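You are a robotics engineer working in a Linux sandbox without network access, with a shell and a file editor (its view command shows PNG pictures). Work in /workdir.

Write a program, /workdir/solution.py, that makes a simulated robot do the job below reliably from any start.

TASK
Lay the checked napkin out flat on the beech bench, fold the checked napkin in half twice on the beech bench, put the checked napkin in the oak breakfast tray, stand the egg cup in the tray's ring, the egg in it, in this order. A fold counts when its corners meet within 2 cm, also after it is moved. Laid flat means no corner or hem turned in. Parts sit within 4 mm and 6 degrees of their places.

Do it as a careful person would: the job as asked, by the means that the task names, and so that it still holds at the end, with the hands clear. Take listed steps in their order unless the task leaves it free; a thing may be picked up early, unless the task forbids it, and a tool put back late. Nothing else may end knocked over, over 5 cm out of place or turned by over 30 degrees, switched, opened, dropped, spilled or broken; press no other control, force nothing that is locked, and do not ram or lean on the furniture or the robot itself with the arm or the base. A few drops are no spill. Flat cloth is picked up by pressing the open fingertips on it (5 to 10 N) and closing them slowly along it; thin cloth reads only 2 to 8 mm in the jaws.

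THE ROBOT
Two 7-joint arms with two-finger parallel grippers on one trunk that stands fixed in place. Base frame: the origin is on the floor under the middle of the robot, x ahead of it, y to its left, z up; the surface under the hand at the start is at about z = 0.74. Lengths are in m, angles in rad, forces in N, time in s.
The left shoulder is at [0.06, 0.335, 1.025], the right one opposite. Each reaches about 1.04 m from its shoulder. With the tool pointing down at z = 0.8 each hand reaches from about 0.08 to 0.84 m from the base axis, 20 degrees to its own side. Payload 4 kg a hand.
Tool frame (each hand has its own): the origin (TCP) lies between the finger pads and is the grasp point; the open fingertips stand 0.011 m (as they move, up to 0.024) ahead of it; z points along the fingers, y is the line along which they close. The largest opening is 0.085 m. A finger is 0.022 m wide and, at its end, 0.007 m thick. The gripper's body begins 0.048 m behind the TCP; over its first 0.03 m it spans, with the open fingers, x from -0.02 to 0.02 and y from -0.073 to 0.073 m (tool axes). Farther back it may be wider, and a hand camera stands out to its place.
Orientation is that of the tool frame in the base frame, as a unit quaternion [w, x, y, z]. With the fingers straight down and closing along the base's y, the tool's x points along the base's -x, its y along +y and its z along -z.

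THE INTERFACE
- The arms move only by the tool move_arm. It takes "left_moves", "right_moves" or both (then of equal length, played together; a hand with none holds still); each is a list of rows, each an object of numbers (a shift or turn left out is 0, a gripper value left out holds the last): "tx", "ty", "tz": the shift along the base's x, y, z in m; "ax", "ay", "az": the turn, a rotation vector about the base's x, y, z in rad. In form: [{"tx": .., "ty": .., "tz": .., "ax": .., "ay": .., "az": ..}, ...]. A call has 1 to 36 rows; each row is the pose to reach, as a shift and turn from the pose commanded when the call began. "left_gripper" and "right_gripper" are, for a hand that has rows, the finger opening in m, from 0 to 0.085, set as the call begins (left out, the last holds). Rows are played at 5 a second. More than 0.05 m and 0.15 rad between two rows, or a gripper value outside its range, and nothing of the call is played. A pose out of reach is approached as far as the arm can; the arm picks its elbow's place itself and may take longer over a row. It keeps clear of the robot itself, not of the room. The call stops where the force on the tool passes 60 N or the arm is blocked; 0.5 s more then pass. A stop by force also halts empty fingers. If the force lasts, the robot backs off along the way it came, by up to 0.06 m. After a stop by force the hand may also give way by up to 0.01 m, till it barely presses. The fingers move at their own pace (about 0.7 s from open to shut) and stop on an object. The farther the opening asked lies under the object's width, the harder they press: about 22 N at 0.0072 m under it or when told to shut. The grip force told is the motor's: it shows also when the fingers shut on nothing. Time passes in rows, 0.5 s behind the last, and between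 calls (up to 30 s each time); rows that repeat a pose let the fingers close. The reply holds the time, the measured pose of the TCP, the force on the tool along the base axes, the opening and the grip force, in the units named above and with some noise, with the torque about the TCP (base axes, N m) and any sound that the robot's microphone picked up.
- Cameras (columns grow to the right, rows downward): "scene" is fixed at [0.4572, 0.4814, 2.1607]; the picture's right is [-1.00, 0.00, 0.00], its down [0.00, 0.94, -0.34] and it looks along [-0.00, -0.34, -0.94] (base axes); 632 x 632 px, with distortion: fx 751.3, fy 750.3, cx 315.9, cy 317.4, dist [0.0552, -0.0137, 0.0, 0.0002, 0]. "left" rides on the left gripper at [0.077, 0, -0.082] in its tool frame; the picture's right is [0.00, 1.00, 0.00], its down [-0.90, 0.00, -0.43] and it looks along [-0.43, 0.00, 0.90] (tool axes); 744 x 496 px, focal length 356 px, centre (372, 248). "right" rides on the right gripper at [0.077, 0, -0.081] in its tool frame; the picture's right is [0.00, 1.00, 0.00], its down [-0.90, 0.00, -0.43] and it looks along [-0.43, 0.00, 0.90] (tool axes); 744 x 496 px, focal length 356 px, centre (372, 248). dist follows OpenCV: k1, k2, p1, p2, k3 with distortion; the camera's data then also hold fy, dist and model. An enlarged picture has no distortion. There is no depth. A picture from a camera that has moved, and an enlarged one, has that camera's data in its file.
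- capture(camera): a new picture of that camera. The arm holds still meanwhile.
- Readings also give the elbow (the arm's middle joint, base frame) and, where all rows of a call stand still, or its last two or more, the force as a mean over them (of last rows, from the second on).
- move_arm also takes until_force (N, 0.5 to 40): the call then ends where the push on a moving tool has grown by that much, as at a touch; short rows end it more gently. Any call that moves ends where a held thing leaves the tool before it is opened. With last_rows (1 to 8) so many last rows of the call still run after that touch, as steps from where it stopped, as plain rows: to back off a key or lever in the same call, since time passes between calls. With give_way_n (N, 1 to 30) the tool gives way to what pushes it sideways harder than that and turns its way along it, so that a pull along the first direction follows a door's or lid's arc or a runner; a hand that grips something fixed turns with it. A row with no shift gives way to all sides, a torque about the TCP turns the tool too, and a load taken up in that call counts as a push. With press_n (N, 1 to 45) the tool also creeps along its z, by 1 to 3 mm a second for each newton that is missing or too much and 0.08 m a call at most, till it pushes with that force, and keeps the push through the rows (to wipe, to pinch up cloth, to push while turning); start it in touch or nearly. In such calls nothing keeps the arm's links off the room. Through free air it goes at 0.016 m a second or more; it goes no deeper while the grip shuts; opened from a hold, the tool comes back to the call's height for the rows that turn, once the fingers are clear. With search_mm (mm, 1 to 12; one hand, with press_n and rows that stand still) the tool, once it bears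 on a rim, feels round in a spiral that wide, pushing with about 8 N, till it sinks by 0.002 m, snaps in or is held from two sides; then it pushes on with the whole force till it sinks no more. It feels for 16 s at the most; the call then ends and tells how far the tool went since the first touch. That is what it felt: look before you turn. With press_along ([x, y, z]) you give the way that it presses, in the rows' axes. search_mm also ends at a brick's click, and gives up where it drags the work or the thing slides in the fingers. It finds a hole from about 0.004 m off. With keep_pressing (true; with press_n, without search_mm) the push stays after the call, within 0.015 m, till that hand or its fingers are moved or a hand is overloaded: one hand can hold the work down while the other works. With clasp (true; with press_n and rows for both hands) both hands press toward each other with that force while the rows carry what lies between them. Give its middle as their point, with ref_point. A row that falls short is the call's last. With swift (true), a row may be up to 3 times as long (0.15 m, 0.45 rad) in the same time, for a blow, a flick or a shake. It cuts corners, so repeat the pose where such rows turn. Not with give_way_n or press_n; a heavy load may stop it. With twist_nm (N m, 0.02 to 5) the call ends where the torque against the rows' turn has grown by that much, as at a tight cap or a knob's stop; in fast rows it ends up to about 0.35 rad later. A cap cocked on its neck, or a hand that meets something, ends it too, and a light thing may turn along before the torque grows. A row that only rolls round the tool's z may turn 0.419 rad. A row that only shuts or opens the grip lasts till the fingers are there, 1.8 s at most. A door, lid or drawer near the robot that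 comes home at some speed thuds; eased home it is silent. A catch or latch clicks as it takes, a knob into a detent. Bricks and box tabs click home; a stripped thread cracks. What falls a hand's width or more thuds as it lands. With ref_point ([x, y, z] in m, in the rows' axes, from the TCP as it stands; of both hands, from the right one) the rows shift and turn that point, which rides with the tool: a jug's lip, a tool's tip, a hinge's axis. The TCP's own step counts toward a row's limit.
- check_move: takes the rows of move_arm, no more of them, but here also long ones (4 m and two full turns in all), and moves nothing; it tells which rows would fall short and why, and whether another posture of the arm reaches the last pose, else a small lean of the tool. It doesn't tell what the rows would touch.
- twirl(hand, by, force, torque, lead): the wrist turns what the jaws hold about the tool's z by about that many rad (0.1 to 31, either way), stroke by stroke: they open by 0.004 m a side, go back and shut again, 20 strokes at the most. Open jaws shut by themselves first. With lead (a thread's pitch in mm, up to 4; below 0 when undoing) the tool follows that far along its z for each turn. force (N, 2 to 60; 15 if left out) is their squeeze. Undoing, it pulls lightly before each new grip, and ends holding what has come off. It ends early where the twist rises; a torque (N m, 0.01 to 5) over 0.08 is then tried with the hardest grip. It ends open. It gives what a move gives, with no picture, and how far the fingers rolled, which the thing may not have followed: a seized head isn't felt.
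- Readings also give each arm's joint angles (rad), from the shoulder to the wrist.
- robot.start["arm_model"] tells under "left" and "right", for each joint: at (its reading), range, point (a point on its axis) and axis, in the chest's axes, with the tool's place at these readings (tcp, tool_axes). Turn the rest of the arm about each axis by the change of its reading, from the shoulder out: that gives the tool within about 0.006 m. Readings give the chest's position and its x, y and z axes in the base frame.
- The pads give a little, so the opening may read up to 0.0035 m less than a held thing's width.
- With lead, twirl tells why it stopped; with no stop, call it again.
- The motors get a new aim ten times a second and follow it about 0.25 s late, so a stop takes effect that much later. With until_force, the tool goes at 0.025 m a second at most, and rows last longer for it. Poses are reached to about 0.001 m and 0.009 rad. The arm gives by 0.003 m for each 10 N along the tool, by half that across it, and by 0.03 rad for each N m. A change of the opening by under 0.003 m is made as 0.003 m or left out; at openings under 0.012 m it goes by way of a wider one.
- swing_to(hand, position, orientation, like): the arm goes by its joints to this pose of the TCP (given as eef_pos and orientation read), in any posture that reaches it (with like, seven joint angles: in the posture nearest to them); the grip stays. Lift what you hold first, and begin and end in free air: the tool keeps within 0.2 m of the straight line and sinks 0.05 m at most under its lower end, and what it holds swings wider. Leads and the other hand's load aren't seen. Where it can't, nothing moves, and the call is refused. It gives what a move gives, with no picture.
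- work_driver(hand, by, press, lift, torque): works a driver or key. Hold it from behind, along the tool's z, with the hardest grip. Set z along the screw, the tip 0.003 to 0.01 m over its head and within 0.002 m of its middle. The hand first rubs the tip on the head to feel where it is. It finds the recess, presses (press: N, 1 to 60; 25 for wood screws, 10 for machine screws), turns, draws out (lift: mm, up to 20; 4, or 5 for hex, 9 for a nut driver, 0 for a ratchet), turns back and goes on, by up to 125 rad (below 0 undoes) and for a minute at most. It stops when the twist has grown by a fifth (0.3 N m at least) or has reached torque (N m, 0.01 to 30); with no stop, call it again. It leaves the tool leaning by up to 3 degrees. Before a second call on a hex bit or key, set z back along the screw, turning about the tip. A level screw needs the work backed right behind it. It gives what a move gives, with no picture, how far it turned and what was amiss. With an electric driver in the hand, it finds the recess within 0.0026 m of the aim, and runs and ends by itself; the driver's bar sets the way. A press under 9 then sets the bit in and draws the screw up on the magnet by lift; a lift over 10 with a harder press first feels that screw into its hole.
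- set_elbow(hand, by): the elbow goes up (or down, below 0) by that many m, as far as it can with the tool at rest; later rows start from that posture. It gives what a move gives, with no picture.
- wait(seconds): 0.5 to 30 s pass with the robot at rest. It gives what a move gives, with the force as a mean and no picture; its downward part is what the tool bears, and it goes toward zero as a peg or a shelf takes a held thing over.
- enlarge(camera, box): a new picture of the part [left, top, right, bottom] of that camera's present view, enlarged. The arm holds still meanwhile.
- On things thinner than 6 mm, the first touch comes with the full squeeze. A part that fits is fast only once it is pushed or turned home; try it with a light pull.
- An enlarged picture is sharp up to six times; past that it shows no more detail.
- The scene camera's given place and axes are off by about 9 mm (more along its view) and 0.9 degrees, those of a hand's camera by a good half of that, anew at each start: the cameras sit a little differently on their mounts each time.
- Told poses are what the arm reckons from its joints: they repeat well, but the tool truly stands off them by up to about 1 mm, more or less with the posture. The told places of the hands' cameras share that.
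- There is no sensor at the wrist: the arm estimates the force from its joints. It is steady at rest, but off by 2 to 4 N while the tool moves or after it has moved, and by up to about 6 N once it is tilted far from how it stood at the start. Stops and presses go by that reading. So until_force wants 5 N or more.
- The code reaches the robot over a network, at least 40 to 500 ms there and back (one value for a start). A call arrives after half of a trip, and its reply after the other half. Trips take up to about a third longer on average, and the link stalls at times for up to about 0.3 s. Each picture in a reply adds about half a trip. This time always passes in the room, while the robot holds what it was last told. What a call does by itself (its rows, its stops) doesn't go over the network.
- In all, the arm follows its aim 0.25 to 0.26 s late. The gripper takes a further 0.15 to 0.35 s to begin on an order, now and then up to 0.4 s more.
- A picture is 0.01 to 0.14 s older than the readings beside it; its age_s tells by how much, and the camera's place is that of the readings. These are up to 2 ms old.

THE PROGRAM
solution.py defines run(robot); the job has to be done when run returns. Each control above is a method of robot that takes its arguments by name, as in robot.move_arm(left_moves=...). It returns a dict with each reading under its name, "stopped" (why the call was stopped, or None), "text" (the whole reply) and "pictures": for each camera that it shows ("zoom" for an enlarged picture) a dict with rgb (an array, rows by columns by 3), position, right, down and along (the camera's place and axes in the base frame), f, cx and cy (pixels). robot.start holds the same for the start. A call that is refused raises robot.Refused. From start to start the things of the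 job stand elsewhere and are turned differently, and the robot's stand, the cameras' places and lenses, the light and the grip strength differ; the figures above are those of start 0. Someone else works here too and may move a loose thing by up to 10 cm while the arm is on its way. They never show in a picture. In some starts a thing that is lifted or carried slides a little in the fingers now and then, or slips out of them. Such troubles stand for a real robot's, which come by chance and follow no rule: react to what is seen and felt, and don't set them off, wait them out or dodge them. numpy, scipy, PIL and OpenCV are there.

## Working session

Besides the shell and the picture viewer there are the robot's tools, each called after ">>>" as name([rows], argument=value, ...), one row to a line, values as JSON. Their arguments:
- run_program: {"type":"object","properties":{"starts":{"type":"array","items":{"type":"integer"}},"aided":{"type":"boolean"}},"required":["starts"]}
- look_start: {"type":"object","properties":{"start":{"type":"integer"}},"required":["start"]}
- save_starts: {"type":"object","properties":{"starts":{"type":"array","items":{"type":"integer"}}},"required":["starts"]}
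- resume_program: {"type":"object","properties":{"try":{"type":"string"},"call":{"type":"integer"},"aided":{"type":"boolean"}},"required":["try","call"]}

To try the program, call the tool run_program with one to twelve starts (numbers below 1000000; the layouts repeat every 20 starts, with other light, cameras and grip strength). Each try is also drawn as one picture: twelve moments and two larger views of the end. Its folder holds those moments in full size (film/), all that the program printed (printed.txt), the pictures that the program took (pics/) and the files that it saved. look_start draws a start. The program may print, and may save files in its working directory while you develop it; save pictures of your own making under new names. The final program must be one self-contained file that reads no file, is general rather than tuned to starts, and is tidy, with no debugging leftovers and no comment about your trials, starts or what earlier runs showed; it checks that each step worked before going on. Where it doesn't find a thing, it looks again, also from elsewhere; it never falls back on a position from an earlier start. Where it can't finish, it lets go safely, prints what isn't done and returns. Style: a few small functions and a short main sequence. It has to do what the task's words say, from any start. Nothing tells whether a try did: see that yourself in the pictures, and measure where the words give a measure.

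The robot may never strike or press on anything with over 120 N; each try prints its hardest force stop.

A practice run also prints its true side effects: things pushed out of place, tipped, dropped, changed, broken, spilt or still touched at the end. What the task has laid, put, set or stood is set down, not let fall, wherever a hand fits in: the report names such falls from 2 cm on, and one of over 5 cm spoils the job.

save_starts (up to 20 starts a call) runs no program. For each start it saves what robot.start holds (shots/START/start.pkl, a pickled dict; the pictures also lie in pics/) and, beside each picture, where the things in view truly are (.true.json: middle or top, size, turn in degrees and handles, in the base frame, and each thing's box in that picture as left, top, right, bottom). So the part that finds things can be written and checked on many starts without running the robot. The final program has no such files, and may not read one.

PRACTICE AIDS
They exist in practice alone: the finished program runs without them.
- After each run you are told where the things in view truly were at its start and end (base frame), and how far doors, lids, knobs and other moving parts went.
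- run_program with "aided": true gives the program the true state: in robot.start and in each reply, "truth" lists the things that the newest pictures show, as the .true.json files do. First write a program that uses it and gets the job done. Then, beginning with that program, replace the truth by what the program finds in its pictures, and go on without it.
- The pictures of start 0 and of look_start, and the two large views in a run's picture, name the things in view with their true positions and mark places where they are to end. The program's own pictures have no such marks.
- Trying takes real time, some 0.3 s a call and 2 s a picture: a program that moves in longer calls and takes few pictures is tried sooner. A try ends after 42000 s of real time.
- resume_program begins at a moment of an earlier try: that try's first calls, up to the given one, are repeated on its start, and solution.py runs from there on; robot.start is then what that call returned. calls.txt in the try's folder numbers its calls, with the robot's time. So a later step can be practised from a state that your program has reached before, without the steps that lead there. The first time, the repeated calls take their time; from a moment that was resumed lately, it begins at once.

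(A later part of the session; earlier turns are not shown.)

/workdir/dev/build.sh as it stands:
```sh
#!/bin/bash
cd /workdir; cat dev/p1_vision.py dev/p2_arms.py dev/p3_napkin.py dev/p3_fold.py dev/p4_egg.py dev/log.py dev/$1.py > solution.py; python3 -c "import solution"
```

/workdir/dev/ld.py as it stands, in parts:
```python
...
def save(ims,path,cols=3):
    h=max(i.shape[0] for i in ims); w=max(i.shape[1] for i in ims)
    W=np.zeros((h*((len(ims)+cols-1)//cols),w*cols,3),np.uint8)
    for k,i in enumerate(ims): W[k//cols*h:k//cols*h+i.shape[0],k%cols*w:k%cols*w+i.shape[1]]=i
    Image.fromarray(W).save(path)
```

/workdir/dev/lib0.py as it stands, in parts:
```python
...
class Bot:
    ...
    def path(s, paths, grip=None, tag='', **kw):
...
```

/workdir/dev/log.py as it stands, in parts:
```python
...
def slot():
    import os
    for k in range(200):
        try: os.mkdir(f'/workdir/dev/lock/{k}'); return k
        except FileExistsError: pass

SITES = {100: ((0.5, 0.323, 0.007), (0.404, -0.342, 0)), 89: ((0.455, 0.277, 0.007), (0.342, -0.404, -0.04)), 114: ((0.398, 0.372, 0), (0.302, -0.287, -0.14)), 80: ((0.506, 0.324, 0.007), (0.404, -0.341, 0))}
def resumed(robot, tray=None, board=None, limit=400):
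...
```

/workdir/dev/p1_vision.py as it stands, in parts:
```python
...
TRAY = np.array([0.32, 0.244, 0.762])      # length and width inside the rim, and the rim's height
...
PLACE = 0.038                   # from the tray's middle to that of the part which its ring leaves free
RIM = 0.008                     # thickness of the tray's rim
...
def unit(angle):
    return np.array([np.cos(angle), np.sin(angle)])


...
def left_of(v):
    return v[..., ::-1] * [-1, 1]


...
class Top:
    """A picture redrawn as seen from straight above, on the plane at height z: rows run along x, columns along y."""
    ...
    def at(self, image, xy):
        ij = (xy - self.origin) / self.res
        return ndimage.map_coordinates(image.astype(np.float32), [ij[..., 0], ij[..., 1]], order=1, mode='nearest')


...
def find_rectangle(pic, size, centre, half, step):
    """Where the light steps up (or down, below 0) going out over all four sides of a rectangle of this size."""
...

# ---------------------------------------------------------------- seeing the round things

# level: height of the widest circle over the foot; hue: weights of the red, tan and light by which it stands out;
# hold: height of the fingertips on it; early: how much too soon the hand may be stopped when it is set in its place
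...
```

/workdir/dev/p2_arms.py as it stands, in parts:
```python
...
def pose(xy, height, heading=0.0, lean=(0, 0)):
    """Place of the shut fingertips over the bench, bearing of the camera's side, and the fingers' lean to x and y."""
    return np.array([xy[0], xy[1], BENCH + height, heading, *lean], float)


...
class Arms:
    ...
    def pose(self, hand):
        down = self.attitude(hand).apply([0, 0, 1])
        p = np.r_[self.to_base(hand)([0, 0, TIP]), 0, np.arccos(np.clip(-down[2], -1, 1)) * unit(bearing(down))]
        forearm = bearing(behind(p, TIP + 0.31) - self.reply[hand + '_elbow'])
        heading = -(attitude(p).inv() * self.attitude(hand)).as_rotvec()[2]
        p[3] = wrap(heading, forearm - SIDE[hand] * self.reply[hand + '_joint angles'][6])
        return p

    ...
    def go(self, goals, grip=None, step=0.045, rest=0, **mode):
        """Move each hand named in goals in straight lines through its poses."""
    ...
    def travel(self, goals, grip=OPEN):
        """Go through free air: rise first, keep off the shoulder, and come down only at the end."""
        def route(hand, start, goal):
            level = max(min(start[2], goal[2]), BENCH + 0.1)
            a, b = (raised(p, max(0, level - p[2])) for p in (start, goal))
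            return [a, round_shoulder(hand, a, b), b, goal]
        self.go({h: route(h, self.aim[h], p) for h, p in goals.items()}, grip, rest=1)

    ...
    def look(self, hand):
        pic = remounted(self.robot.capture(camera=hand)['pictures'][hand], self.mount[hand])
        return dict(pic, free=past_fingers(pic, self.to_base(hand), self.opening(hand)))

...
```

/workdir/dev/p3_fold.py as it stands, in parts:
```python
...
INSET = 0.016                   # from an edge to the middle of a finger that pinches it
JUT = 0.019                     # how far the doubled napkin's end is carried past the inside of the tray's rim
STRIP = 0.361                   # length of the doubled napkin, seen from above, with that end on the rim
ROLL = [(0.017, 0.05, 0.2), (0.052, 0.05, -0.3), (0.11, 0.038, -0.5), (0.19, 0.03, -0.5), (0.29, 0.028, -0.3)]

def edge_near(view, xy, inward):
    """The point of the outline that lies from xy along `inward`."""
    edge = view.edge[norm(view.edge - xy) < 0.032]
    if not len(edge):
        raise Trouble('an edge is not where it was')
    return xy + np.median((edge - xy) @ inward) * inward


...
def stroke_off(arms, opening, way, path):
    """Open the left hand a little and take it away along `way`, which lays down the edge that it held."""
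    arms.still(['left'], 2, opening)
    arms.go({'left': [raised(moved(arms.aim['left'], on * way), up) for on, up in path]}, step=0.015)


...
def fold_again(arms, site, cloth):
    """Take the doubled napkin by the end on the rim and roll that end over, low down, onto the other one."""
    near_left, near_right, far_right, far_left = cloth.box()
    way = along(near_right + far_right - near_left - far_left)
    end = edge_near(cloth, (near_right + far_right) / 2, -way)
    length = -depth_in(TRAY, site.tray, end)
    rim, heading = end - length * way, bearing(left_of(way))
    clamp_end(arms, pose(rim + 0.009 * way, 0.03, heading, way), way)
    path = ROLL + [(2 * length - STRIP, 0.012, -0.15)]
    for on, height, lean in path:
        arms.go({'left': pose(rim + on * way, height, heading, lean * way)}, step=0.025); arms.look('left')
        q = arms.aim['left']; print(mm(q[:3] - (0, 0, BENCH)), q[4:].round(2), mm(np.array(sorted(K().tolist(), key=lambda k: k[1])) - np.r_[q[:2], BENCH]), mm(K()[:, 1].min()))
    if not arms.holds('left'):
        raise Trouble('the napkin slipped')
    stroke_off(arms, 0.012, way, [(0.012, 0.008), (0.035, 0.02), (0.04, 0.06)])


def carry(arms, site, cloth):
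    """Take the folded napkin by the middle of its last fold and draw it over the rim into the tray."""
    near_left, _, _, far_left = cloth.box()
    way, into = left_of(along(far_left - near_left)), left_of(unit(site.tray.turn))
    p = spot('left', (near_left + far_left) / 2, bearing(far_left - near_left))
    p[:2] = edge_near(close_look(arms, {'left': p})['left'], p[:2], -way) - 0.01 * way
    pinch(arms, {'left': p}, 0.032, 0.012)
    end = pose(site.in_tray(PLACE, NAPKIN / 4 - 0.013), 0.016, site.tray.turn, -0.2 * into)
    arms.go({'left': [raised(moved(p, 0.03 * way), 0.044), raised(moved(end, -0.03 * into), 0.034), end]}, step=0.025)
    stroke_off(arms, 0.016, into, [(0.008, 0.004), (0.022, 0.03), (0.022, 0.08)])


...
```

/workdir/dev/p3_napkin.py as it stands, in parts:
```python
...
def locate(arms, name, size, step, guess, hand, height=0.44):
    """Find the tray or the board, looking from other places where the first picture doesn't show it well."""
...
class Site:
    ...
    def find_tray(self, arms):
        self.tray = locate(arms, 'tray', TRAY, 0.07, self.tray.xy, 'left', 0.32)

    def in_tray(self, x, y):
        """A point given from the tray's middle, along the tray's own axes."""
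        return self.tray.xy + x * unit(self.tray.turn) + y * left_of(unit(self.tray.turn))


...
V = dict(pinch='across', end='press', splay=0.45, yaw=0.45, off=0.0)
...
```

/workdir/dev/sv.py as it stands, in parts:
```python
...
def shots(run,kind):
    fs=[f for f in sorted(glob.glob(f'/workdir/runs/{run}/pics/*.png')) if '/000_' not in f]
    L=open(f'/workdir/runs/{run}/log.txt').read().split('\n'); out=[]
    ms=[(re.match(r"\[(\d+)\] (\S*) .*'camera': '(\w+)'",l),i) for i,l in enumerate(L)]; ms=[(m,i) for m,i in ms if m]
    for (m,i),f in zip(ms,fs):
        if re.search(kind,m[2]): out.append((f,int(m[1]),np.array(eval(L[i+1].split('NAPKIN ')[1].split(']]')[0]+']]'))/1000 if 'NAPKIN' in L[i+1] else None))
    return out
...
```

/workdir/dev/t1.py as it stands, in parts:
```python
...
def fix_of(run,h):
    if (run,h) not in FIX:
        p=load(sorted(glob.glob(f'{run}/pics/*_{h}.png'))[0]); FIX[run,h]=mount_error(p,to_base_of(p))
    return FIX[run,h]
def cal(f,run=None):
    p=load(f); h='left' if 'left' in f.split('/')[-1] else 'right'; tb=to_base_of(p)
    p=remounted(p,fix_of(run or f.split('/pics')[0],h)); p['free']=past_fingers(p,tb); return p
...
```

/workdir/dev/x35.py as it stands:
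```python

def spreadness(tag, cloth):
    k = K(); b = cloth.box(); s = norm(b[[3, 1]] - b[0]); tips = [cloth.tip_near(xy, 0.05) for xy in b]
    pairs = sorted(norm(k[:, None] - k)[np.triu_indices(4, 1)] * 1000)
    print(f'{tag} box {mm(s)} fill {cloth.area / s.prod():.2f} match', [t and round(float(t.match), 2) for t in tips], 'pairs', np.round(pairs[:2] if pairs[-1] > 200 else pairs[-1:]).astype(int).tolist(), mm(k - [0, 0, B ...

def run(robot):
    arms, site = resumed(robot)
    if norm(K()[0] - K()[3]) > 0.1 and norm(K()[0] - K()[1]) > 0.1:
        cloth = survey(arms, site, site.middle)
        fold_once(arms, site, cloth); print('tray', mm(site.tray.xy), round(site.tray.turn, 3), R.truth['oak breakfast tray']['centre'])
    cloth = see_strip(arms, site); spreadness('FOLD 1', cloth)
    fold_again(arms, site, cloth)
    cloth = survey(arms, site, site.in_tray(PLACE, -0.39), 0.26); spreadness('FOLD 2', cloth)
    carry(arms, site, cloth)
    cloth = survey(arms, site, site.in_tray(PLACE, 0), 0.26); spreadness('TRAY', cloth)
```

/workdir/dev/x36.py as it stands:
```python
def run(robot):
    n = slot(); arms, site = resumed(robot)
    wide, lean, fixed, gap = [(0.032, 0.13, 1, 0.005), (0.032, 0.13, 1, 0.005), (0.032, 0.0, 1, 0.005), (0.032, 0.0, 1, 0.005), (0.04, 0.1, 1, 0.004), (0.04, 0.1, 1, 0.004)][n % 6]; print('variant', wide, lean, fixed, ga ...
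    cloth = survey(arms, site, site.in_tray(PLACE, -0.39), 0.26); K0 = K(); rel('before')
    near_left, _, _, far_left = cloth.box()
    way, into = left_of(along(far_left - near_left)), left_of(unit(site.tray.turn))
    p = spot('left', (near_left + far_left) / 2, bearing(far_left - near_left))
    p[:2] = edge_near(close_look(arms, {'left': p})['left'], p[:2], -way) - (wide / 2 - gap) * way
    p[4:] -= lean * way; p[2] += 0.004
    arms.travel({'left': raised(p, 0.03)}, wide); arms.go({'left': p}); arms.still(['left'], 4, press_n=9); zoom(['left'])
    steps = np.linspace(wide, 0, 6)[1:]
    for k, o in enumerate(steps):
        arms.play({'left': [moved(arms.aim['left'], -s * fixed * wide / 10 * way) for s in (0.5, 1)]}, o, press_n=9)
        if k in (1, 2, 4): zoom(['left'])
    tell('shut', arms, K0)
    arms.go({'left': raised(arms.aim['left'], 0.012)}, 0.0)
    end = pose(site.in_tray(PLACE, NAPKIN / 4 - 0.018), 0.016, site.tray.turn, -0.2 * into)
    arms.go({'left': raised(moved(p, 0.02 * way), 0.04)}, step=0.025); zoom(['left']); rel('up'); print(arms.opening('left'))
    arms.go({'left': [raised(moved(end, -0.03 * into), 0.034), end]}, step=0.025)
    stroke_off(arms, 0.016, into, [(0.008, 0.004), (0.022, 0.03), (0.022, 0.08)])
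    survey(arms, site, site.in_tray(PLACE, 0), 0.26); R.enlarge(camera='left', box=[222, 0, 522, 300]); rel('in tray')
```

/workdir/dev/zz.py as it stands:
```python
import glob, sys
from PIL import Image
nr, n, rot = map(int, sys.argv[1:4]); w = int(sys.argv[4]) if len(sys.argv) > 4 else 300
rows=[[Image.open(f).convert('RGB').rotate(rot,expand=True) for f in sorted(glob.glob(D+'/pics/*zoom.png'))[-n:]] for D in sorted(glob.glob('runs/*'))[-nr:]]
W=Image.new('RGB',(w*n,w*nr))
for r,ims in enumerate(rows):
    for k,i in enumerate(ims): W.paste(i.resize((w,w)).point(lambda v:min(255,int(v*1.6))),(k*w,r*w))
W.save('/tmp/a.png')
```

View /tmp/a.png

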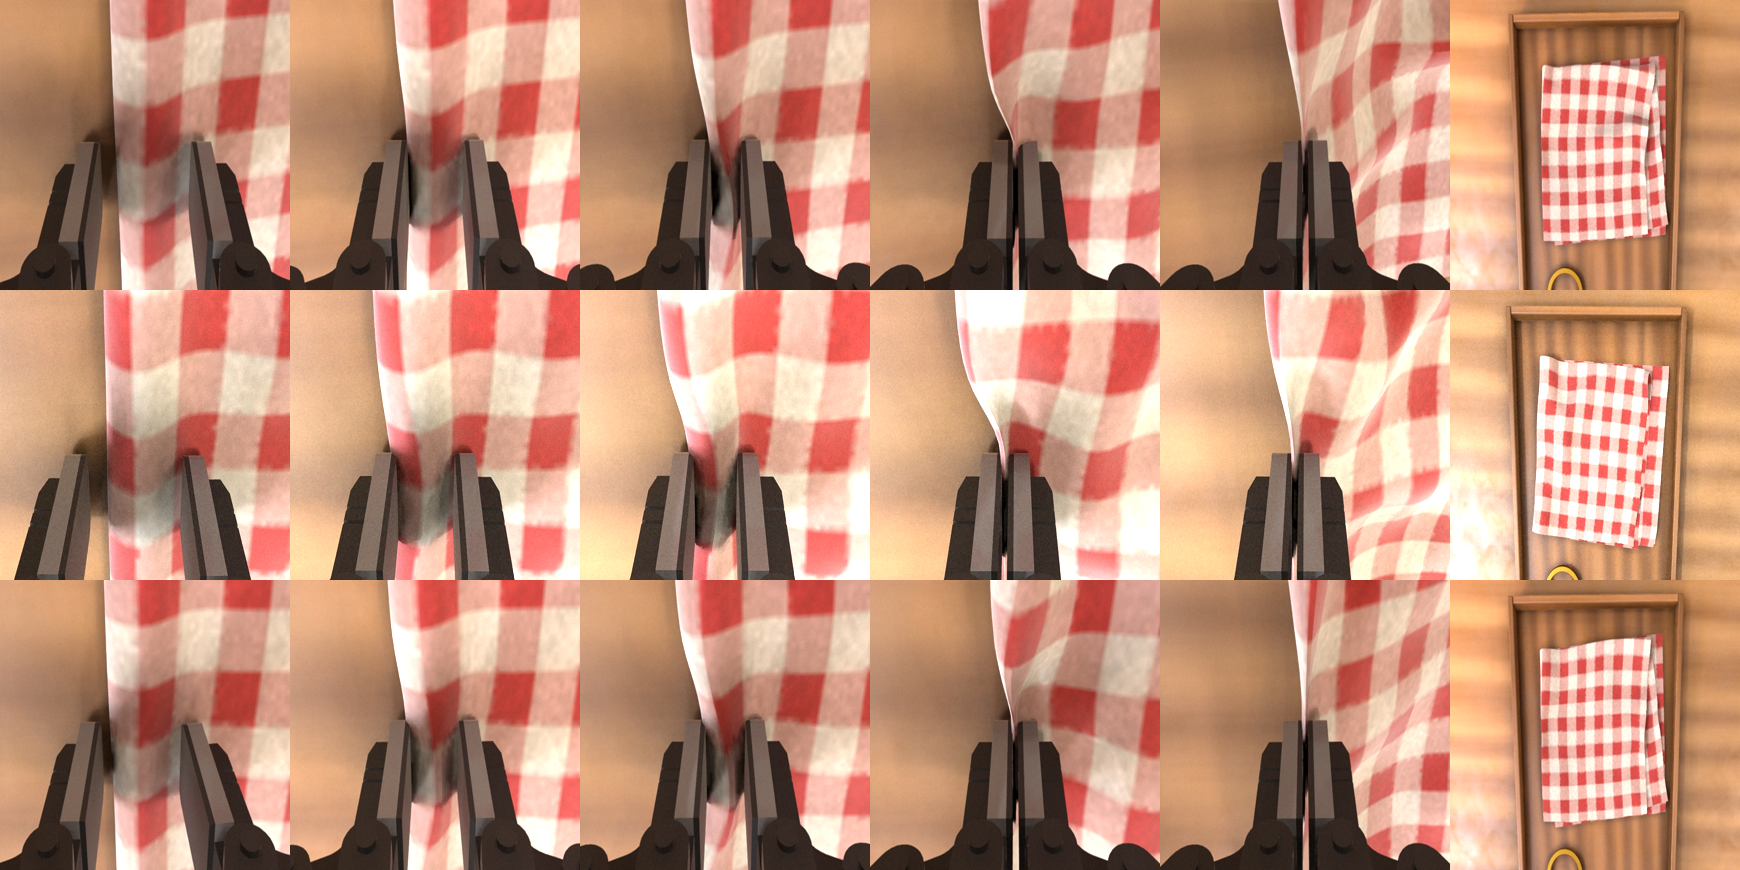

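```bash
cd /workdir; python3 - <<'EOF'
s=open('dev/x36.py').read()
i=s.index("[(0.032, 0.13, 1");j=s.index("; print('variant'")
s=s[:i]+"[(0.043, 0.1, 1, 0.004), (0.052, 0.08, 0, 0.004), (0.056, 0.08, 1, 0.004)][n // 2]"+s[j:]
s=s.replace("np.linspace(wide, 0, 6)","np.linspace(wide, 0, 4)").replace("wide / 10","wide / 6").replace("if k in (1, 2, 4): zoom","zoom")
open('dev/x36.py','w').write(s)
EOF
dev/build.sh x36; rm -rf dev/lock; mkdir dev/lock
```

```text
(no output)
```

>>> resume_program(try="142_start80", call=143, aided=true)

```text
start 80: the program ran to its end; ended at 335 s after 27 calls; force stops 0; side effects: none; picture: runs/147_start80/film.png
truly, at the start (base frame, m): checked napkin middle [0.657, -0.38, 0.758], its own corners [[0.707, -0.352, 0.74], [0.75, -0.432, 0.742], [0.629, -0.442, 0.74], [0.566, -0.248, 0.741]], 27% lying open; beech bench top [0.685, 0.14, 0.74], turned -90.0 degrees; oak breakfast tray top [0.543, 0.32, 0.746], turned -90.0 degrees; egg cup middle [0.405, -0.386, 0.771], turned 0.0 degrees; boiled egg middle [0.405, -0.296, 0.777], turned 0.0 degrees; egg board middle [0.405, -0.341, 0.752], turned 0.0 degrees; oak breakfast tray middle [0.505, 0.32, 0.751], turned -90.0 degrees
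truly, at the end (base frame, m): checked napkin middle [0.54, 0.324, 0.749], its own corners [[0.459, 0.241, 0.756], [0.45, 0.222, 0.747], [0.453, 0.219, 0.747], [0.457, 0.26, 0.754]], 28% lying open; beech bench top [0.685, 0.14, 0.74], turned -90.0 degrees; oak breakfast tray top [0.543, 0.32, 0.746], turned -90.0 degrees; egg cup middle [0.405, -0.386, 0.771], turned 0.0 degrees; boiled egg middle [0.405, -0.296, 0.777], turned 0.0 degrees; oak breakfast tray middle [0.505, 0.32, 0.751], turned -90.0 degrees; egg board middle [0.405, -0.341, 0.752], turned 0.0 degrees
variant 0.043 0.1 1 0.004
[6] t=307 seen 0.26 [6] before [2 -2 20|-4 6 1|-7 1 1|8 -5 17] max 23 top 20 [461 -158]
[18] shut [-3 -11 -1|-3 -11 0|-4 -12 0|-7 0 -4] [0.0029, 0.0852]
[21] up [4 -5 14|-11 6 1|-15 1 1|22 -2 10] max 38 top 71 [461 -114]
0.0029
[26] t=334 seen 0.29 [27] in tray [5 -4 16|-13 5 7|-16 2 7|24 -3 14] max 42 top 25 [455 236]
```

>>> resume_program(try="140_start114", call=108, aided=true)

```text
start 114: the program ran to its end; ended at 260 s after 27 calls; force stops 0; side effects: none; picture: runs/148_start114/film.png
truly, at the start (base frame, m): checked napkin middle [0.579, -0.349, 0.758], its own corners [[0.608, -0.276, 0.745], [0.68, -0.346, 0.743], [0.608, -0.473, 0.741], [0.411, -0.302, 0.741]], 30% lying open; beech bench top [0.585, 0.19, 0.74], turned -90.0 degrees; oak breakfast tray top [0.443, 0.37, 0.746], turned -90.0 degrees; egg cup middle [0.299, -0.333, 0.771], turned -8.0 degrees; boiled egg middle [0.312, -0.244, 0.777], turned -8.0 degrees; egg board middle [0.305, -0.288, 0.752], turned -8.0 degrees; oak breakfast tray middle [0.405, 0.37, 0.751], turned -90.0 degrees
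truly, at the end (base frame, m): checked napkin middle [0.445, 0.369, 0.749], its own corners [[0.373, 0.261, 0.748], [0.385, 0.262, 0.752], [0.377, 0.278, 0.75], [0.371, 0.257, 0.747]], 26% lying open; beech bench top [0.585, 0.19, 0.74], turned -90.0 degrees; oak breakfast tray top [0.443, 0.37, 0.746], turned -90.0 degrees; egg cup middle [0.299, -0.333, 0.771], turned -8.0 degrees; boiled egg middle [0.312, -0.244, 0.777], turned -8.0 degrees; oak breakfast tray middle [0.405, 0.37, 0.751], turned -90.0 degrees; egg board middle [0.305, -0.288, 0.752], turned -8.0 degrees
variant 0.043 0.1 1 0.004
[6] t=232 seen 0.26 [6] before [1 6 2|-6 -10 1|7 -3 8|-3 6 1] max 17 top 16 [352 -123]
[18] shut [1 -2 0|1 -2 0|0 -3 0|1 -2 0] [0.0027, 0.0853]
[21] up [0 4 2|-6 -6 6|8 -4 5|-2 6 1] max 15 top 86 [368 -91]
0.0025
[26] t=259 seen 0.27 [27] in tray [-3 4 8|-4 -8 12|13 -3 10|-6 7 7] max 22 top 33 [376 264]
```

>>> resume_program(try="142_start80", call=143, aided=true)

```text
start 80: the program ran to its end; ended at 339 s after 27 calls; force stops 0; side effects: none; picture: runs/149_start80/film.png
truly, at the start (base frame, m): checked napkin middle [0.657, -0.38, 0.758], its own corners [[0.707, -0.352, 0.74], [0.75, -0.432, 0.742], [0.629, -0.442, 0.74], [0.566, -0.248, 0.741]], 27% lying open; beech bench top [0.685, 0.14, 0.74], turned -90.0 degrees; oak breakfast tray top [0.543, 0.32, 0.746], turned -90.0 degrees; egg cup middle [0.405, -0.386, 0.771], turned 0.0 degrees; boiled egg middle [0.405, -0.296, 0.777], turned 0.0 degrees; egg board middle [0.405, -0.341, 0.752], turned 0.0 degrees; oak breakfast tray middle [0.505, 0.32, 0.751], turned -90.0 degrees
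truly, at the end (base frame, m): checked napkin middle [0.543, 0.322, 0.749], its own corners [[0.464, 0.237, 0.758], [0.459, 0.216, 0.747], [0.463, 0.212, 0.747], [0.46, 0.258, 0.754]], 27% lying open; beech bench top [0.685, 0.14, 0.74], turned -90.0 degrees; oak breakfast tray top [0.543, 0.32, 0.746], turned -90.0 degrees; egg cup middle [0.405, -0.386, 0.771], turned 0.0 degrees; boiled egg middle [0.405, -0.296, 0.777], turned 0.0 degrees; oak breakfast tray middle [0.505, 0.32, 0.751], turned -90.0 degrees; egg board middle [0.405, -0.341, 0.752], turned 0.0 degrees
variant 0.052 0.08 0 0.004
[6] t=307 seen 0.26 [6] before [2 -2 20|-4 6 1|-7 1 1|8 -5 17] max 23 top 20 [461 -158]
[18] shut [1 3 -1|0 3 0|-1 2 0|-2 14 -4] [0.0029, 0.0852]
[21] up [2 -4 16|-9 6 1|-14 1 1|21 -3 11] max 37 top 68 [465 -122]
0.0029
[26] t=338 seen 0.29 [27] in tray [6 -3 18|-15 3 7|-19 0 7|27 0 14] max 47 top 28 [462 231]
```

>>> resume_program(try="140_start114", call=108, aided=true)

```text
start 114: the program ran to its end; ended at 266 s after 27 calls; force stops 0; side effects: none; picture: runs/150_start114/film.png
truly, at the start (base frame, m): checked napkin middle [0.579, -0.349, 0.758], its own corners [[0.608, -0.276, 0.745], [0.68, -0.346, 0.743], [0.608, -0.473, 0.741], [0.411, -0.302, 0.741]], 30% lying open; beech bench top [0.585, 0.19, 0.74], turned -90.0 degrees; oak breakfast tray top [0.443, 0.37, 0.746], turned -90.0 degrees; egg cup middle [0.299, -0.333, 0.771], turned -8.0 degrees; boiled egg middle [0.312, -0.244, 0.777], turned -8.0 degrees; egg board middle [0.305, -0.288, 0.752], turned -8.0 degrees; oak breakfast tray middle [0.405, 0.37, 0.751], turned -90.0 degrees
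truly, at the end (base frame, m): checked napkin middle [0.434, 0.38, 0.75], its own corners [[0.343, 0.292, 0.748], [0.352, 0.289, 0.753], [0.344, 0.313, 0.752], [0.342, 0.279, 0.747]], 26% lying open; beech bench top [0.585, 0.19, 0.74], turned -90.0 degrees; oak breakfast tray top [0.443, 0.37, 0.746], turned -90.0 degrees; egg cup middle [0.299, -0.333, 0.771], turned -8.0 degrees; boiled egg middle [0.312, -0.244, 0.777], turned -8.0 degrees; oak breakfast tray middle [0.405, 0.37, 0.751], turned -90.0 degrees; egg board middle [0.305, -0.288, 0.752], turned -8.0 degrees
variant 0.052 0.08 0 0.004
[6] t=232 seen 0.26 [6] before [1 6 2|-6 -10 1|7 -3 8|-3 6 1] max 17 top 16 [352 -123]
[18] shut [0 2 0|-6 3 4|-3 10 -2|-1 4 0] [0.0075, 0.0853]
[21] up [-3 3 2|-7 -6 6|15 0 6|-6 4 1] max 23 top 77 [347 -74]
0.0032
[26] t=265 seen 0.27 [27] in tray [-1 2 8|-4 -7 13|20 1 12|-14 3 7] max 34 top 33 [345 293]
```

```bash
cd /workdir; python3 dev/zz.py 4 6 0 270
```

```text
(no output)
```

View /tmp/a.png

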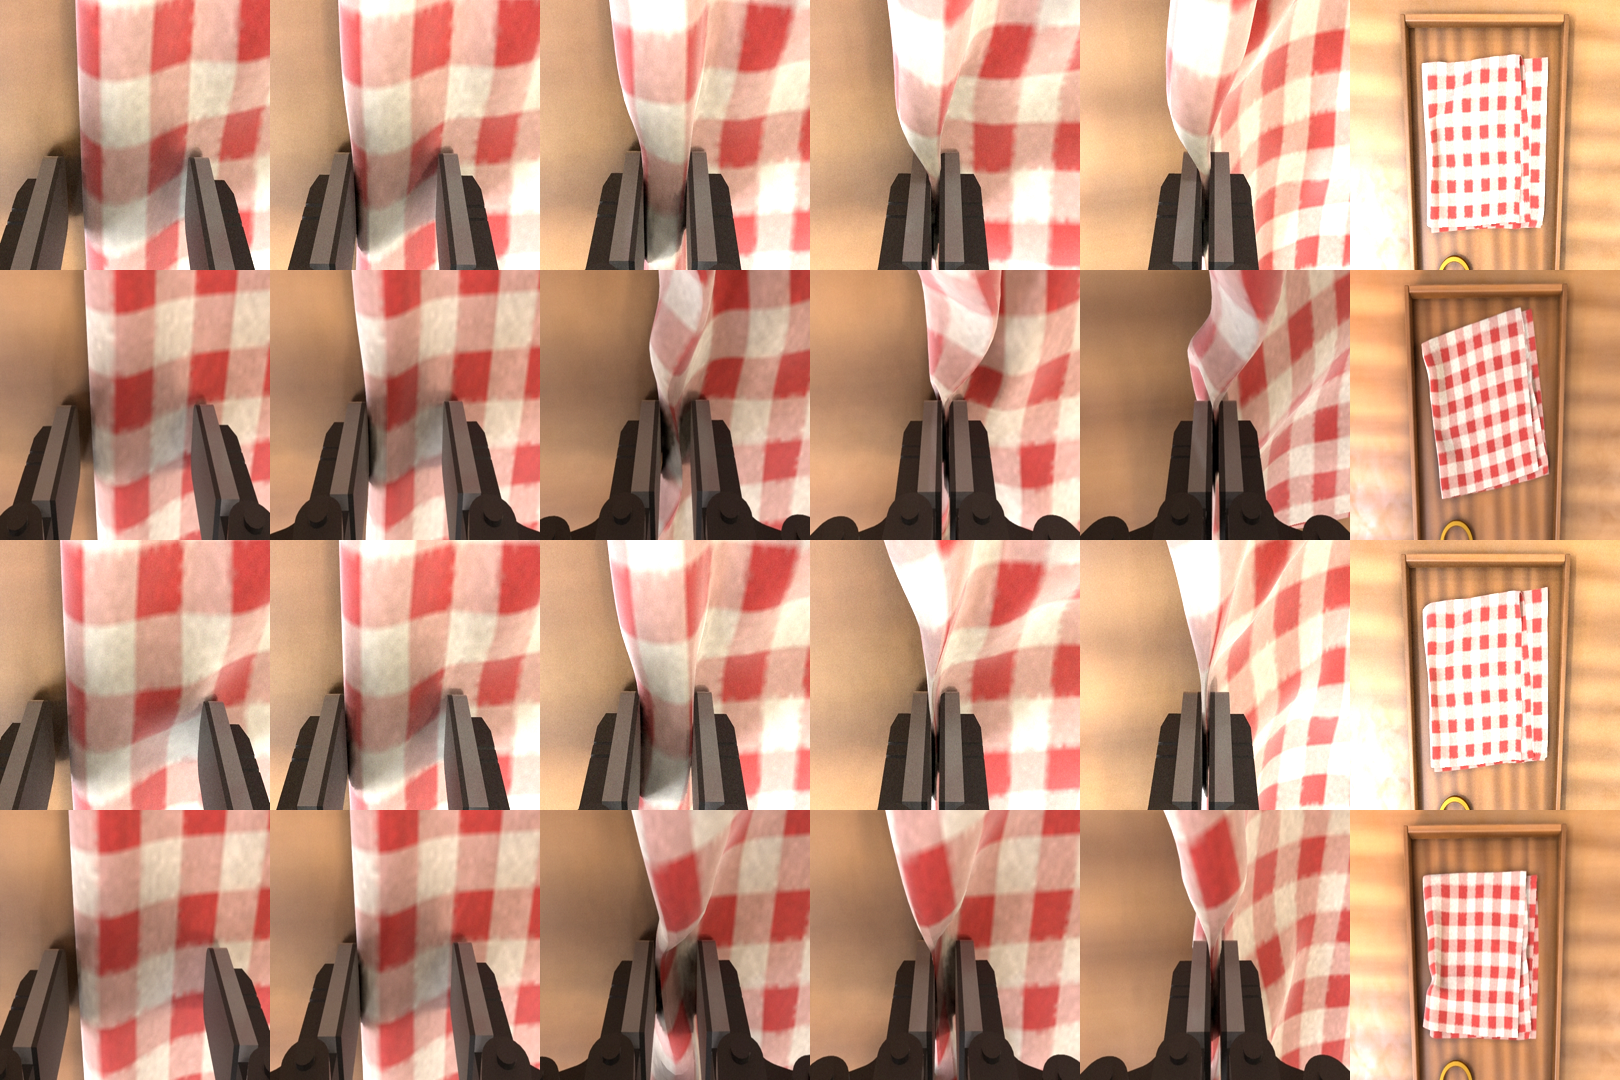

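```bash
cd /workdir; cat > dev/t5.py <<'EOF'
import sys; sys.path.insert(0,'/workdir/dev'); sys.path.insert(0,'/workdir')
from t1 import *
from sv import shots
B={0:(.685,.14),1:(.685,.24),2:(.585,.19),3:(.685,.19),4:(.685,.29),5:(.685,.19),6:(.585,.24),7:(.585,.24),8:(.585,.19),9:(.635,.09),10:(.685,.19),11:(.635,.09),12:(.635,.14),13:(.685,.14),14:(.585,.19),15:(.585,.24),16:(.685,.19),17:(.685,.19),18:(.635,.09),19:(.685,.29)}
ims=[]
for run in sorted(os.path.basename(r) for r in glob.glob('/workdir/runs/065_*'))+['139_start114','141_start89','142_start80']:
    k=int(run.split('start')[1])%20; c=np.add(B[k],(-0.18,0.18))
    fs=[f for f,n,K in shots(run,'locate') if 'left' in f]
    if not fs: continue
    p=cal(fs[-1]); fr=find_rectangle(p,TRAY,c,0.3,0.07); print(run,((fr.xy-c)*1000).round(1),round(fr.turn,3),round(fr.match,2),p['position'].round(2), (fix_of('/workdir/runs/'+run,'left')[3:]*1000).round(1))
    t=Top(p,c,0.19,0.762,0.001); im=np.ascontiguousarray(t.rgb)
    for sx in (1,-1):
        for sy in (1,-1):
            for d in (0,0.008): q=((c+[sx*(0.16+d),sy*(0.122+d)]-t.origin)/t.res).round().astype(int); cv2.drawMarker(im,(int(q[1]),int(q[0])),(0,255,255),cv2.MARKER_CROSS,9,1)
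    ims.append(np.clip(im[::-1,::-1]*1.4,0,255).astype(np.uint8))
save(ims[-8:],'/tmp/a.png',4)
EOF
python3 dev/t5.py
```

```text
139_start114 [-6.  0.] 0.007 0.62 [0.48 0.03 1.33] [ 1.1 -0.4  2.2]
142_start80 [1. 5.] 0.007 0.83 [0.43 0.36 1.3 ] [ -0.2  -1.6 -17.8]
```

View /tmp/a.png

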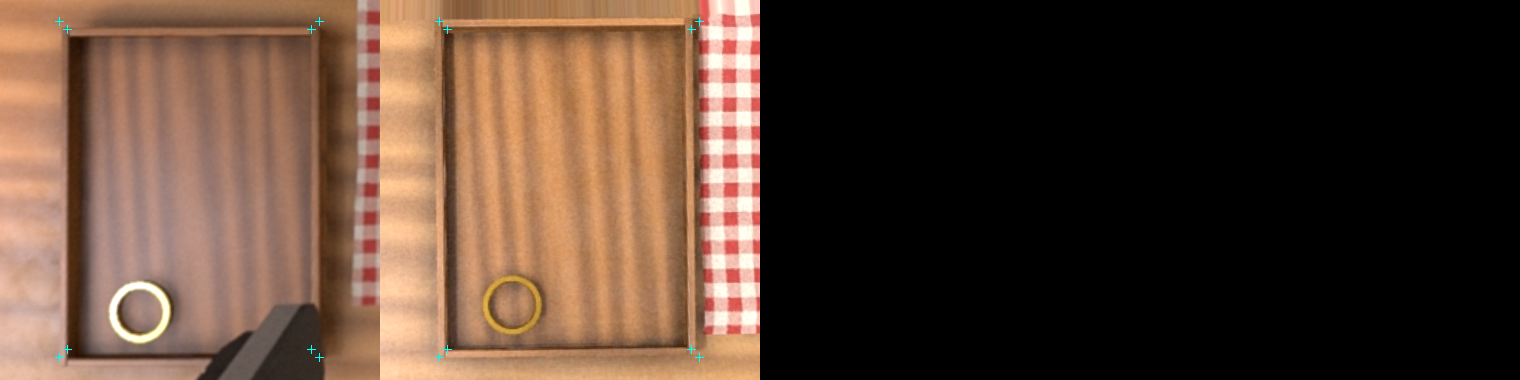

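```bash
cd /workdir; for r in 139_start114 140_start114 141_start89 142_start80; do echo $r; grep -E "clamp_end>go|fold_again>go" runs/$r/log.txt | sed -E 's/.*  l (\[[^]]*\]) (F\[[^]]*\]) (o[0-9.]*) (g[0-9.]*).*/\1 \2 \3 \4/' | head -4; done
python3 - <<'EOF'
s=open('dev/p3_napkin.py').read()
s=s.replace('''        self.tray = locate(arms, 'tray', TRAY, 0.07, self.tray.xy, 'left', 0.32)
''','''        """Find the tray anew; a look from close above its right rim tells that rim's place to a millimetre."""
        self.tray = locate(arms, 'tray', TRAY, 0.07, self.tray.xy, 'left', 0.32)
        rim, across = self.in_tray(PLACE, -(TRAY[1] + RIM) / 2), left_of(unit(self.tray.turn))
        arms.travel({'left': pose(rim - (0.05, 0), 0.08)})
        self.tray = self.tray._replace(xy=self.tray.xy + rim_offset(arms.look('left'), rim, across) * across)
''')
open('dev/p3_napkin.py','w').write(s)
s=open('dev/p1_vision.py').read()
s=s.replace('''

# ---------------------------------------------------------------- seeing the round things''','''

def rim_offset(pic, xy, across):
    """How far from xy, going `across`, the middle of the rim's top lies: a band lighter than both its sides."""
    top = Top(pic, xy, 0.07, TRAY[2], 0.0005)
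    offsets = np.arange(-0.01, 0.0101, 0.0005)
    lines = xy + offsets[:, None, None] * across + np.linspace(-0.04, 0.04, 40)[:, None] * left_of(across)
    steps = [np.subtract(*(top.at(top.light, lines + side * (RIM / 2 + d) * across).mean(1) for d in (-0.001, 0.001))) for side in (1, -1)]
    return offsets[np.argmax(np.tanh(np.divide(steps, 0.15)).sum(0))]


# ---------------------------------------------------------------- seeing the round things''')
open('dev/p1_vision.py','w').write(s)
s=open('dev/p3_fold.py').read()
s=s.replace("JUT = 0.019 ","JUT = 0.0195").replace("pose(rim + 0.009 * way, 0.03, heading, way)","pose(rim + 0.008 * way, 0.029, heading, way)")
s=s.replace("path = ROLL + [(2 * length - STRIP, 0.012, -0.15)]","path = ROLL + [(2 * length - STRIP + V['over'], V['h'], -0.15)]")
s=s.replace("(0.29, 0.028, -0.3)]","(0.29, 0.032, -0.3)]")
s=s.replace("stroke_off(arms, 0.012, way, [(0.012, 0.008), (0.035, 0.02), (0.04, 0.06)])","stroke_off(arms, 0.012, way, [(0.015, 0.002), (0.04, 0.006), (0.045, 0.05)])")
s=s.replace("    for on, height, lean in path:\n        arms.go({'left': pose(rim + on * way, height, heading, lean * way)}, step=0.025); arms.look('left')","    arms.go({'left': [pose(rim + on * way, height, heading, lean * way) for on, height, lean in path[:-2]]}, step=0.025)\n    for on, height, lean in path[-2:]:\n        arms.go({'left': pose(rim + on * way, height, heading, lean * way)}, step=0.025); arms.look('left')")
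open('dev/p3_fold.py','w').write(s)
s=open('dev/x35.py').read()
s=s.replace("    arms, site = resumed(robot)\n","    arms, site = resumed(robot); V.update(over=0.0, h=0.028)\n").replace("    carry(arms, site, cloth)\n","    carry(arms, site, cloth); print('carried')\n")
open('dev/x35.py','w').write(s)
EOF
dev/build.sh x35
```

```text
139_start114
[0.4197, 0.2602, 0.7833] F[-0.6, 0.3, 0.1] o0.0405 g0.0
[0.4213, 0.2623, 0.7862] F[-0.2, 0.3, -0.3] o0.0015 g28.4
[0.421, -0.0965, 0.7767] F[2.3, 2.3, 0.6] o0.002 g27.5
140_start114
[0.4324, 0.2608, 0.783] F[1.8, 0.3, -1.6] o0.0405 g0.0
[0.4326, 0.2611, 0.7866] F[1.2, 0.8, -1.0] o0.0025 g28.1
[0.4332, 0.2375, 0.814] F[2.3, 1.4, -1.5] o0.002 g27.8
[0.4328, 0.1918, 0.8127] F[-0.7, 1.7, -3.5] o0.002 g27.9
141_start89
[0.4924, 0.1655, 0.783] F[1.9, -1.0, 0.4] o0.04 g0.1
[0.4925, 0.1657, 0.7861] F[2.7, -1.6, 0.7] o0.0016 g39.7
[0.494, 0.142, 0.814] F[1.0, -0.9, -0.5] o0.0016 g39.2
[0.4936, 0.0965, 0.8128] F[0.8, 0.2, -0.9] o0.0016 g39.8
142_start80
[0.5467, 0.2131, 0.7832] F[-1.7, 1.3, -0.3] o0.04 g0.2
[0.5468, 0.214, 0.786] F[-1.0, 0.1, 0.1] o0.002 g44.2
[0.5463, 0.19, 0.8139] F[0.1, 0.5, -0.1] o0.002 g44.0
[0.5468, 0.1431, 0.8128] F[-0.4, 1.6, 0.4] o0.002 g43.6
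```

>>> resume_program(try="065_start89", call=81, aided=true)

```text
start 89: the program ran to its end; ended at 310 s after 51 calls; force stops 0; side effects: none; picture: runs/151_start89/film.png
truly, at the start (base frame, m): checked napkin middle [0.645, -0.366, 0.758], its own corners [[0.687, -0.331, 0.741], [0.738, -0.406, 0.743], [0.624, -0.445, 0.74], [0.543, -0.239, 0.741]], 31% lying open; beech bench top [0.635, 0.09, 0.74], turned -90.0 degrees; oak breakfast tray top [0.493, 0.27, 0.746], turned -90.0 degrees; egg cup middle [0.345, -0.441, 0.771], turned 4.0 degrees; boiled egg middle [0.344, -0.361, 0.777], turned -2.0 degrees; egg board middle [0.343, -0.406, 0.752], turned -2.0 degrees; oak breakfast tray middle [0.455, 0.27, 0.751], turned -90.0 degrees
truly, at the end (base frame, m): checked napkin middle [0.495, 0.277, 0.749], its own corners [[0.403, 0.177, 0.751], [0.423, 0.187, 0.749], [0.422, 0.189, 0.75], [0.403, 0.173, 0.747]], 27% lying open; beech bench top [0.635, 0.09, 0.74], turned -90.0 degrees; oak breakfast tray top [0.493, 0.27, 0.746], turned -90.0 degrees; egg cup middle [0.345, -0.441, 0.771], turned 4.0 degrees; boiled egg middle [0.344, -0.361, 0.777], turned -2.0 degrees; oak breakfast tray middle [0.455, 0.27, 0.751], turned -90.0 degrees; egg board middle [0.343, -0.406, 0.752], turned -2.0 degrees
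[5] t=211 seen 0.99 m0.78 [378 374 372 370] h0.82 | 0.99 [372 377 372 374] 0.747 tray [455 272] 0.021 [0.455, 0.27, 0.751]
FOLD 1 box [192 299] fill 0.97 match [None, 0.89, 0.57, None] pairs [4, 6] [411 -204 5|403 165 25|407 164 21|411 -205 1]
[502 -139 31] [0.03 0.26] [-91 -66 1|-91 -65 5|-82 -21 9|-85 -13 12] -205
[503 -184 28] [0.04 0.11] [-91 -21 5|-92 -21 1|-84 -19 10|-86 -12 12] -205
[37] t=282 seen 0.26 FOLD 2 box [196 192] fill 0.96 match [0.59, 0.12, 0.02, 0.58] pairs [11] [411 -205 5|417 -204 5|416 -196 5|411 -205 1]
carried
[51] t=309 seen 0.29 TRAY box [209 215] fill 0.90 match [0.26, 0.78, 0.24, 0.35] pairs [25] [403 177 11|423 187 9|422 189 10|403 173 7]
```

>>> resume_program(try="065_start114", call=61, aided=true)

```text
start 114: the program ran to its end; ended at 249 s after 51 calls; force stops 0; side effects: none; picture: runs/152_start114/film.png
truly, at the start (base frame, m): checked napkin middle [0.579, -0.349, 0.758], its own corners [[0.608, -0.276, 0.745], [0.68, -0.346, 0.743], [0.608, -0.473, 0.741], [0.411, -0.302, 0.741]], 30% lying open; beech bench top [0.585, 0.19, 0.74], turned -90.0 degrees; oak breakfast tray top [0.443, 0.37, 0.746], turned -90.0 degrees; egg cup middle [0.299, -0.333, 0.771], turned -8.0 degrees; boiled egg middle [0.312, -0.244, 0.777], turned -8.0 degrees; egg board middle [0.305, -0.288, 0.752], turned -8.0 degrees; oak breakfast tray middle [0.405, 0.37, 0.751], turned -90.0 degrees
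truly, at the end (base frame, m): checked napkin middle [0.437, 0.37, 0.749], its own corners [[0.35, 0.28, 0.748], [0.375, 0.293, 0.749], [0.352, 0.28, 0.762], [0.35, 0.279, 0.747]], 26% lying open; beech bench top [0.585, 0.19, 0.74], turned -90.0 degrees; oak breakfast tray top [0.443, 0.369, 0.746], turned -90.0 degrees; egg cup middle [0.299, -0.333, 0.771], turned -8.0 degrees; boiled egg middle [0.312, -0.244, 0.777], turned -8.0 degrees; oak breakfast tray middle [0.405, 0.369, 0.751], turned -90.0 degrees; egg board middle [0.305, -0.288, 0.752], turned -8.0 degrees
[5] t=155 seen 0.99 m0.74 [380 372 375 372] h0.69 | 1.0 [366 372 374 376] 0.75 tray [399 371] 0.0 [0.405, 0.37, 0.751]
FOLD 1 box [189 303] fill 0.97 match [None, 0.93, 0.65, None] pairs [2, 7] [345 -103 1|344 268 26|347 264 21|346 -105 1]
[432 -41 32] [-0.    0.29] [-86 -64 1|-85 -63 2|-76 -16 17|-51 9 4] -105
[433 -91 28] [0.   0.16] [-87 -14 1|-86 -13 2|-81 -12 26|-54 7 3] -105
[37] t=220 seen 0.26 FOLD 2 box [195 194] fill 0.96 match [0.45, 0.58, 0.77, 0.25] pairs [34] [345 -103 1|376 -90 3|351 -105 16|346 -105 1]
carried
[51] t=249 seen 0.27 TRAY box [197 199] fill 0.95 match [0.13, 0.74, 0.5, 0.28] pairs [29] [350 280 8|375 293 9|352 280 22|350 279 7]
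```

```bash
cd /workdir; grep capture runs/151_start89/calls.txt | tail -7 | tr '\n' ';'; grep capture runs/152_start114/calls.txt | tail -7 | tr '\n' ';'; python3 - <<'EOF'
s=open('dev/p3_fold.py').read()
s=s.replace("    end = edge_near(cloth, (near_right + far_right) / 2, -way)\n","    end = edge_near(cloth, (near_right + far_right) / 2 - V['side'] * left_of(way), -way)\n")
open('dev/p3_fold.py','w').write(s)
s=open('dev/x35.py').read()
s=s.replace("V.update(over=0.0, h=0.028)","V.update(over=0.01, h=0.028, side=(0.035, 0.06)[slot() // 2]); print(V['side'])")
open('dev/x35.py','w').write(s)
s=open('dev/log.py').read()
s=s.replace("89: ((0.455, 0.277, 0.007)","89: ((0.455, 0.272, 0.014)").replace("114: ((0.398, 0.372, 0)","114: ((0.399, 0.371, 0)").replace("80: ((0.506, 0.324, 0.007)","80: ((0.506, 0.321, 0.007)").replace("100: ((0.5, 0.323, 0.007)","100: ((0.5, 0.321, 0.007)")
open('dev/log.py','w').write(s)
EOF
dev/build.sh x35; rm -rf dev/lock; mkdir dev/lock
```

```text
93 223.0 s capture;106 255.7 s capture;112 270.7 s capture;114 272.4 s capture;118 281.9 s capture;120 286.3 s capture;132 309.6 s capture;73 165.4 s capture;86 196.0 s capture;92 210.2 s capture;94 211.7 s capture;98 220.0 s capture;100 223.7 s capture;112 249.3 s capture;
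```

>>> resume_program(try="151_start89", call=106, aided=true)

```text
start 89: the program ran to its end; ended at 314 s after 31 calls; force stops 0; side effects: none; picture: runs/153_start89/film.png
truly, at the start (base frame, m): checked napkin middle [0.645, -0.366, 0.758], its own corners [[0.687, -0.331, 0.741], [0.738, -0.406, 0.743], [0.624, -0.445, 0.74], [0.543, -0.239, 0.741]], 31% lying open; beech bench top [0.635, 0.09, 0.74], turned -90.0 degrees; oak breakfast tray top [0.493, 0.27, 0.746], turned -90.0 degrees; egg cup middle [0.345, -0.441, 0.771], turned 4.0 degrees; boiled egg middle [0.344, -0.361, 0.777], turned -2.0 degrees; egg board middle [0.343, -0.406, 0.752], turned -2.0 degrees; oak breakfast tray middle [0.455, 0.27, 0.751], turned -90.0 degrees
truly, at the end (base frame, m): checked napkin middle [0.492, 0.272, 0.748], its own corners [[0.409, 0.178, 0.748], [0.405, 0.175, 0.749], [0.406, 0.177, 0.75], [0.408, 0.178, 0.747]], 26% lying open; beech bench top [0.635, 0.09, 0.74], turned -90.0 degrees; oak breakfast tray top [0.493, 0.27, 0.746], turned -90.0 degrees; egg cup middle [0.345, -0.441, 0.771], turned 4.0 degrees; boiled egg middle [0.344, -0.361, 0.777], turned -2.0 degrees; oak breakfast tray middle [0.455, 0.27, 0.751], turned -90.0 degrees; egg board middle [0.343, -0.406, 0.752], turned -2.0 degrees
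0.035
FOLD 1 box [191 304] fill 0.98 match [None, 0.91, 0.58, None] pairs [4, 6] [411 -204 5|403 165 25|407 164 21|411 -205 1]
[466 -140 32] [-0.   0.3] [-55 -65 1|-55 -64 5|-55 -14 35|-53 -9 44] -205
[465 -206 28] [0.02 0.11] [-57 -9 34|-53 -6 39|-54 1 1|-54 2 5] -215
[17] t=286 seen 0.27 FOLD 2 box [196 203] fill 0.95 match [0.56, 0.55, 0.67, 0.4] pairs [21] [411 -204 1|407 -225 1|409 -224 2|411 -205 1]
carried
[31] t=314 seen 0.27 TRAY box [199 204] fill 0.93 match [0.31, 0.64, 0.17, 0.12] pairs [5] [409 178 8|405 175 9|406 177 10|408 178 7]
```

>>> resume_program(try="152_start114", call=86, aided=true)

```text
start 114: the program ran to its end; ended at 255 s after 31 calls; force stops 0; side effects: none; picture: runs/154_start114/film.png
truly, at the start (base frame, m): checked napkin middle [0.579, -0.349, 0.758], its own corners [[0.608, -0.276, 0.745], [0.68, -0.346, 0.743], [0.608, -0.473, 0.741], [0.411, -0.302, 0.741]], 30% lying open; beech bench top [0.585, 0.19, 0.74], turned -90.0 degrees; oak breakfast tray top [0.443, 0.37, 0.746], turned -90.0 degrees; egg cup middle [0.299, -0.333, 0.771], turned -8.0 degrees; boiled egg middle [0.312, -0.244, 0.777], turned -8.0 degrees; egg board middle [0.305, -0.288, 0.752], turned -8.0 degrees; oak breakfast tray middle [0.405, 0.37, 0.751], turned -90.0 degrees
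truly, at the end (base frame, m): checked napkin middle [0.448, 0.369, 0.749], its own corners [[0.364, 0.276, 0.747], [0.38, 0.259, 0.747], [0.375, 0.268, 0.75], [0.365, 0.272, 0.747]], 26% lying open; beech bench top [0.585, 0.19, 0.74], turned -90.0 degrees; oak breakfast tray top [0.443, 0.369, 0.746], turned -90.0 degrees; egg cup middle [0.299, -0.333, 0.771], turned -8.0 degrees; boiled egg middle [0.312, -0.244, 0.777], turned -8.0 degrees; oak breakfast tray middle [0.405, 0.369, 0.751], turned -90.0 degrees; egg board middle [0.305, -0.288, 0.752], turned -8.0 degrees
0.035
FOLD 1 box [190 305] fill 0.98 match [None, 0.92, 0.65, None] pairs [2, 7] [345 -103 1|344 268 26|347 264 21|346 -105 1]
[397 -41 32] [-0.   0.3] [-51 -64 1|-52 -62 1|-50 -13 43|-48 -5 46] -105
[398 -105 28] [0.   0.15] [-50 -12 41|-49 -3 43|-51 0 2|-52 0 1] -117
[17] t=224 seen 0.27 FOLD 2 box [194 205] fill 0.96 match [0.69, 0.5, 0.8, 0.52] pairs [32] [346 -104 2|345 -136 1|348 -130 2|346 -105 1]
carried
[31] t=254 seen 0.27 TRAY box [203 205] fill 0.93 match [0.18, 0.33, 0.48, 0.3] pairs [23] [364 276 7|380 259 7|375 268 10|365 272 7]
```

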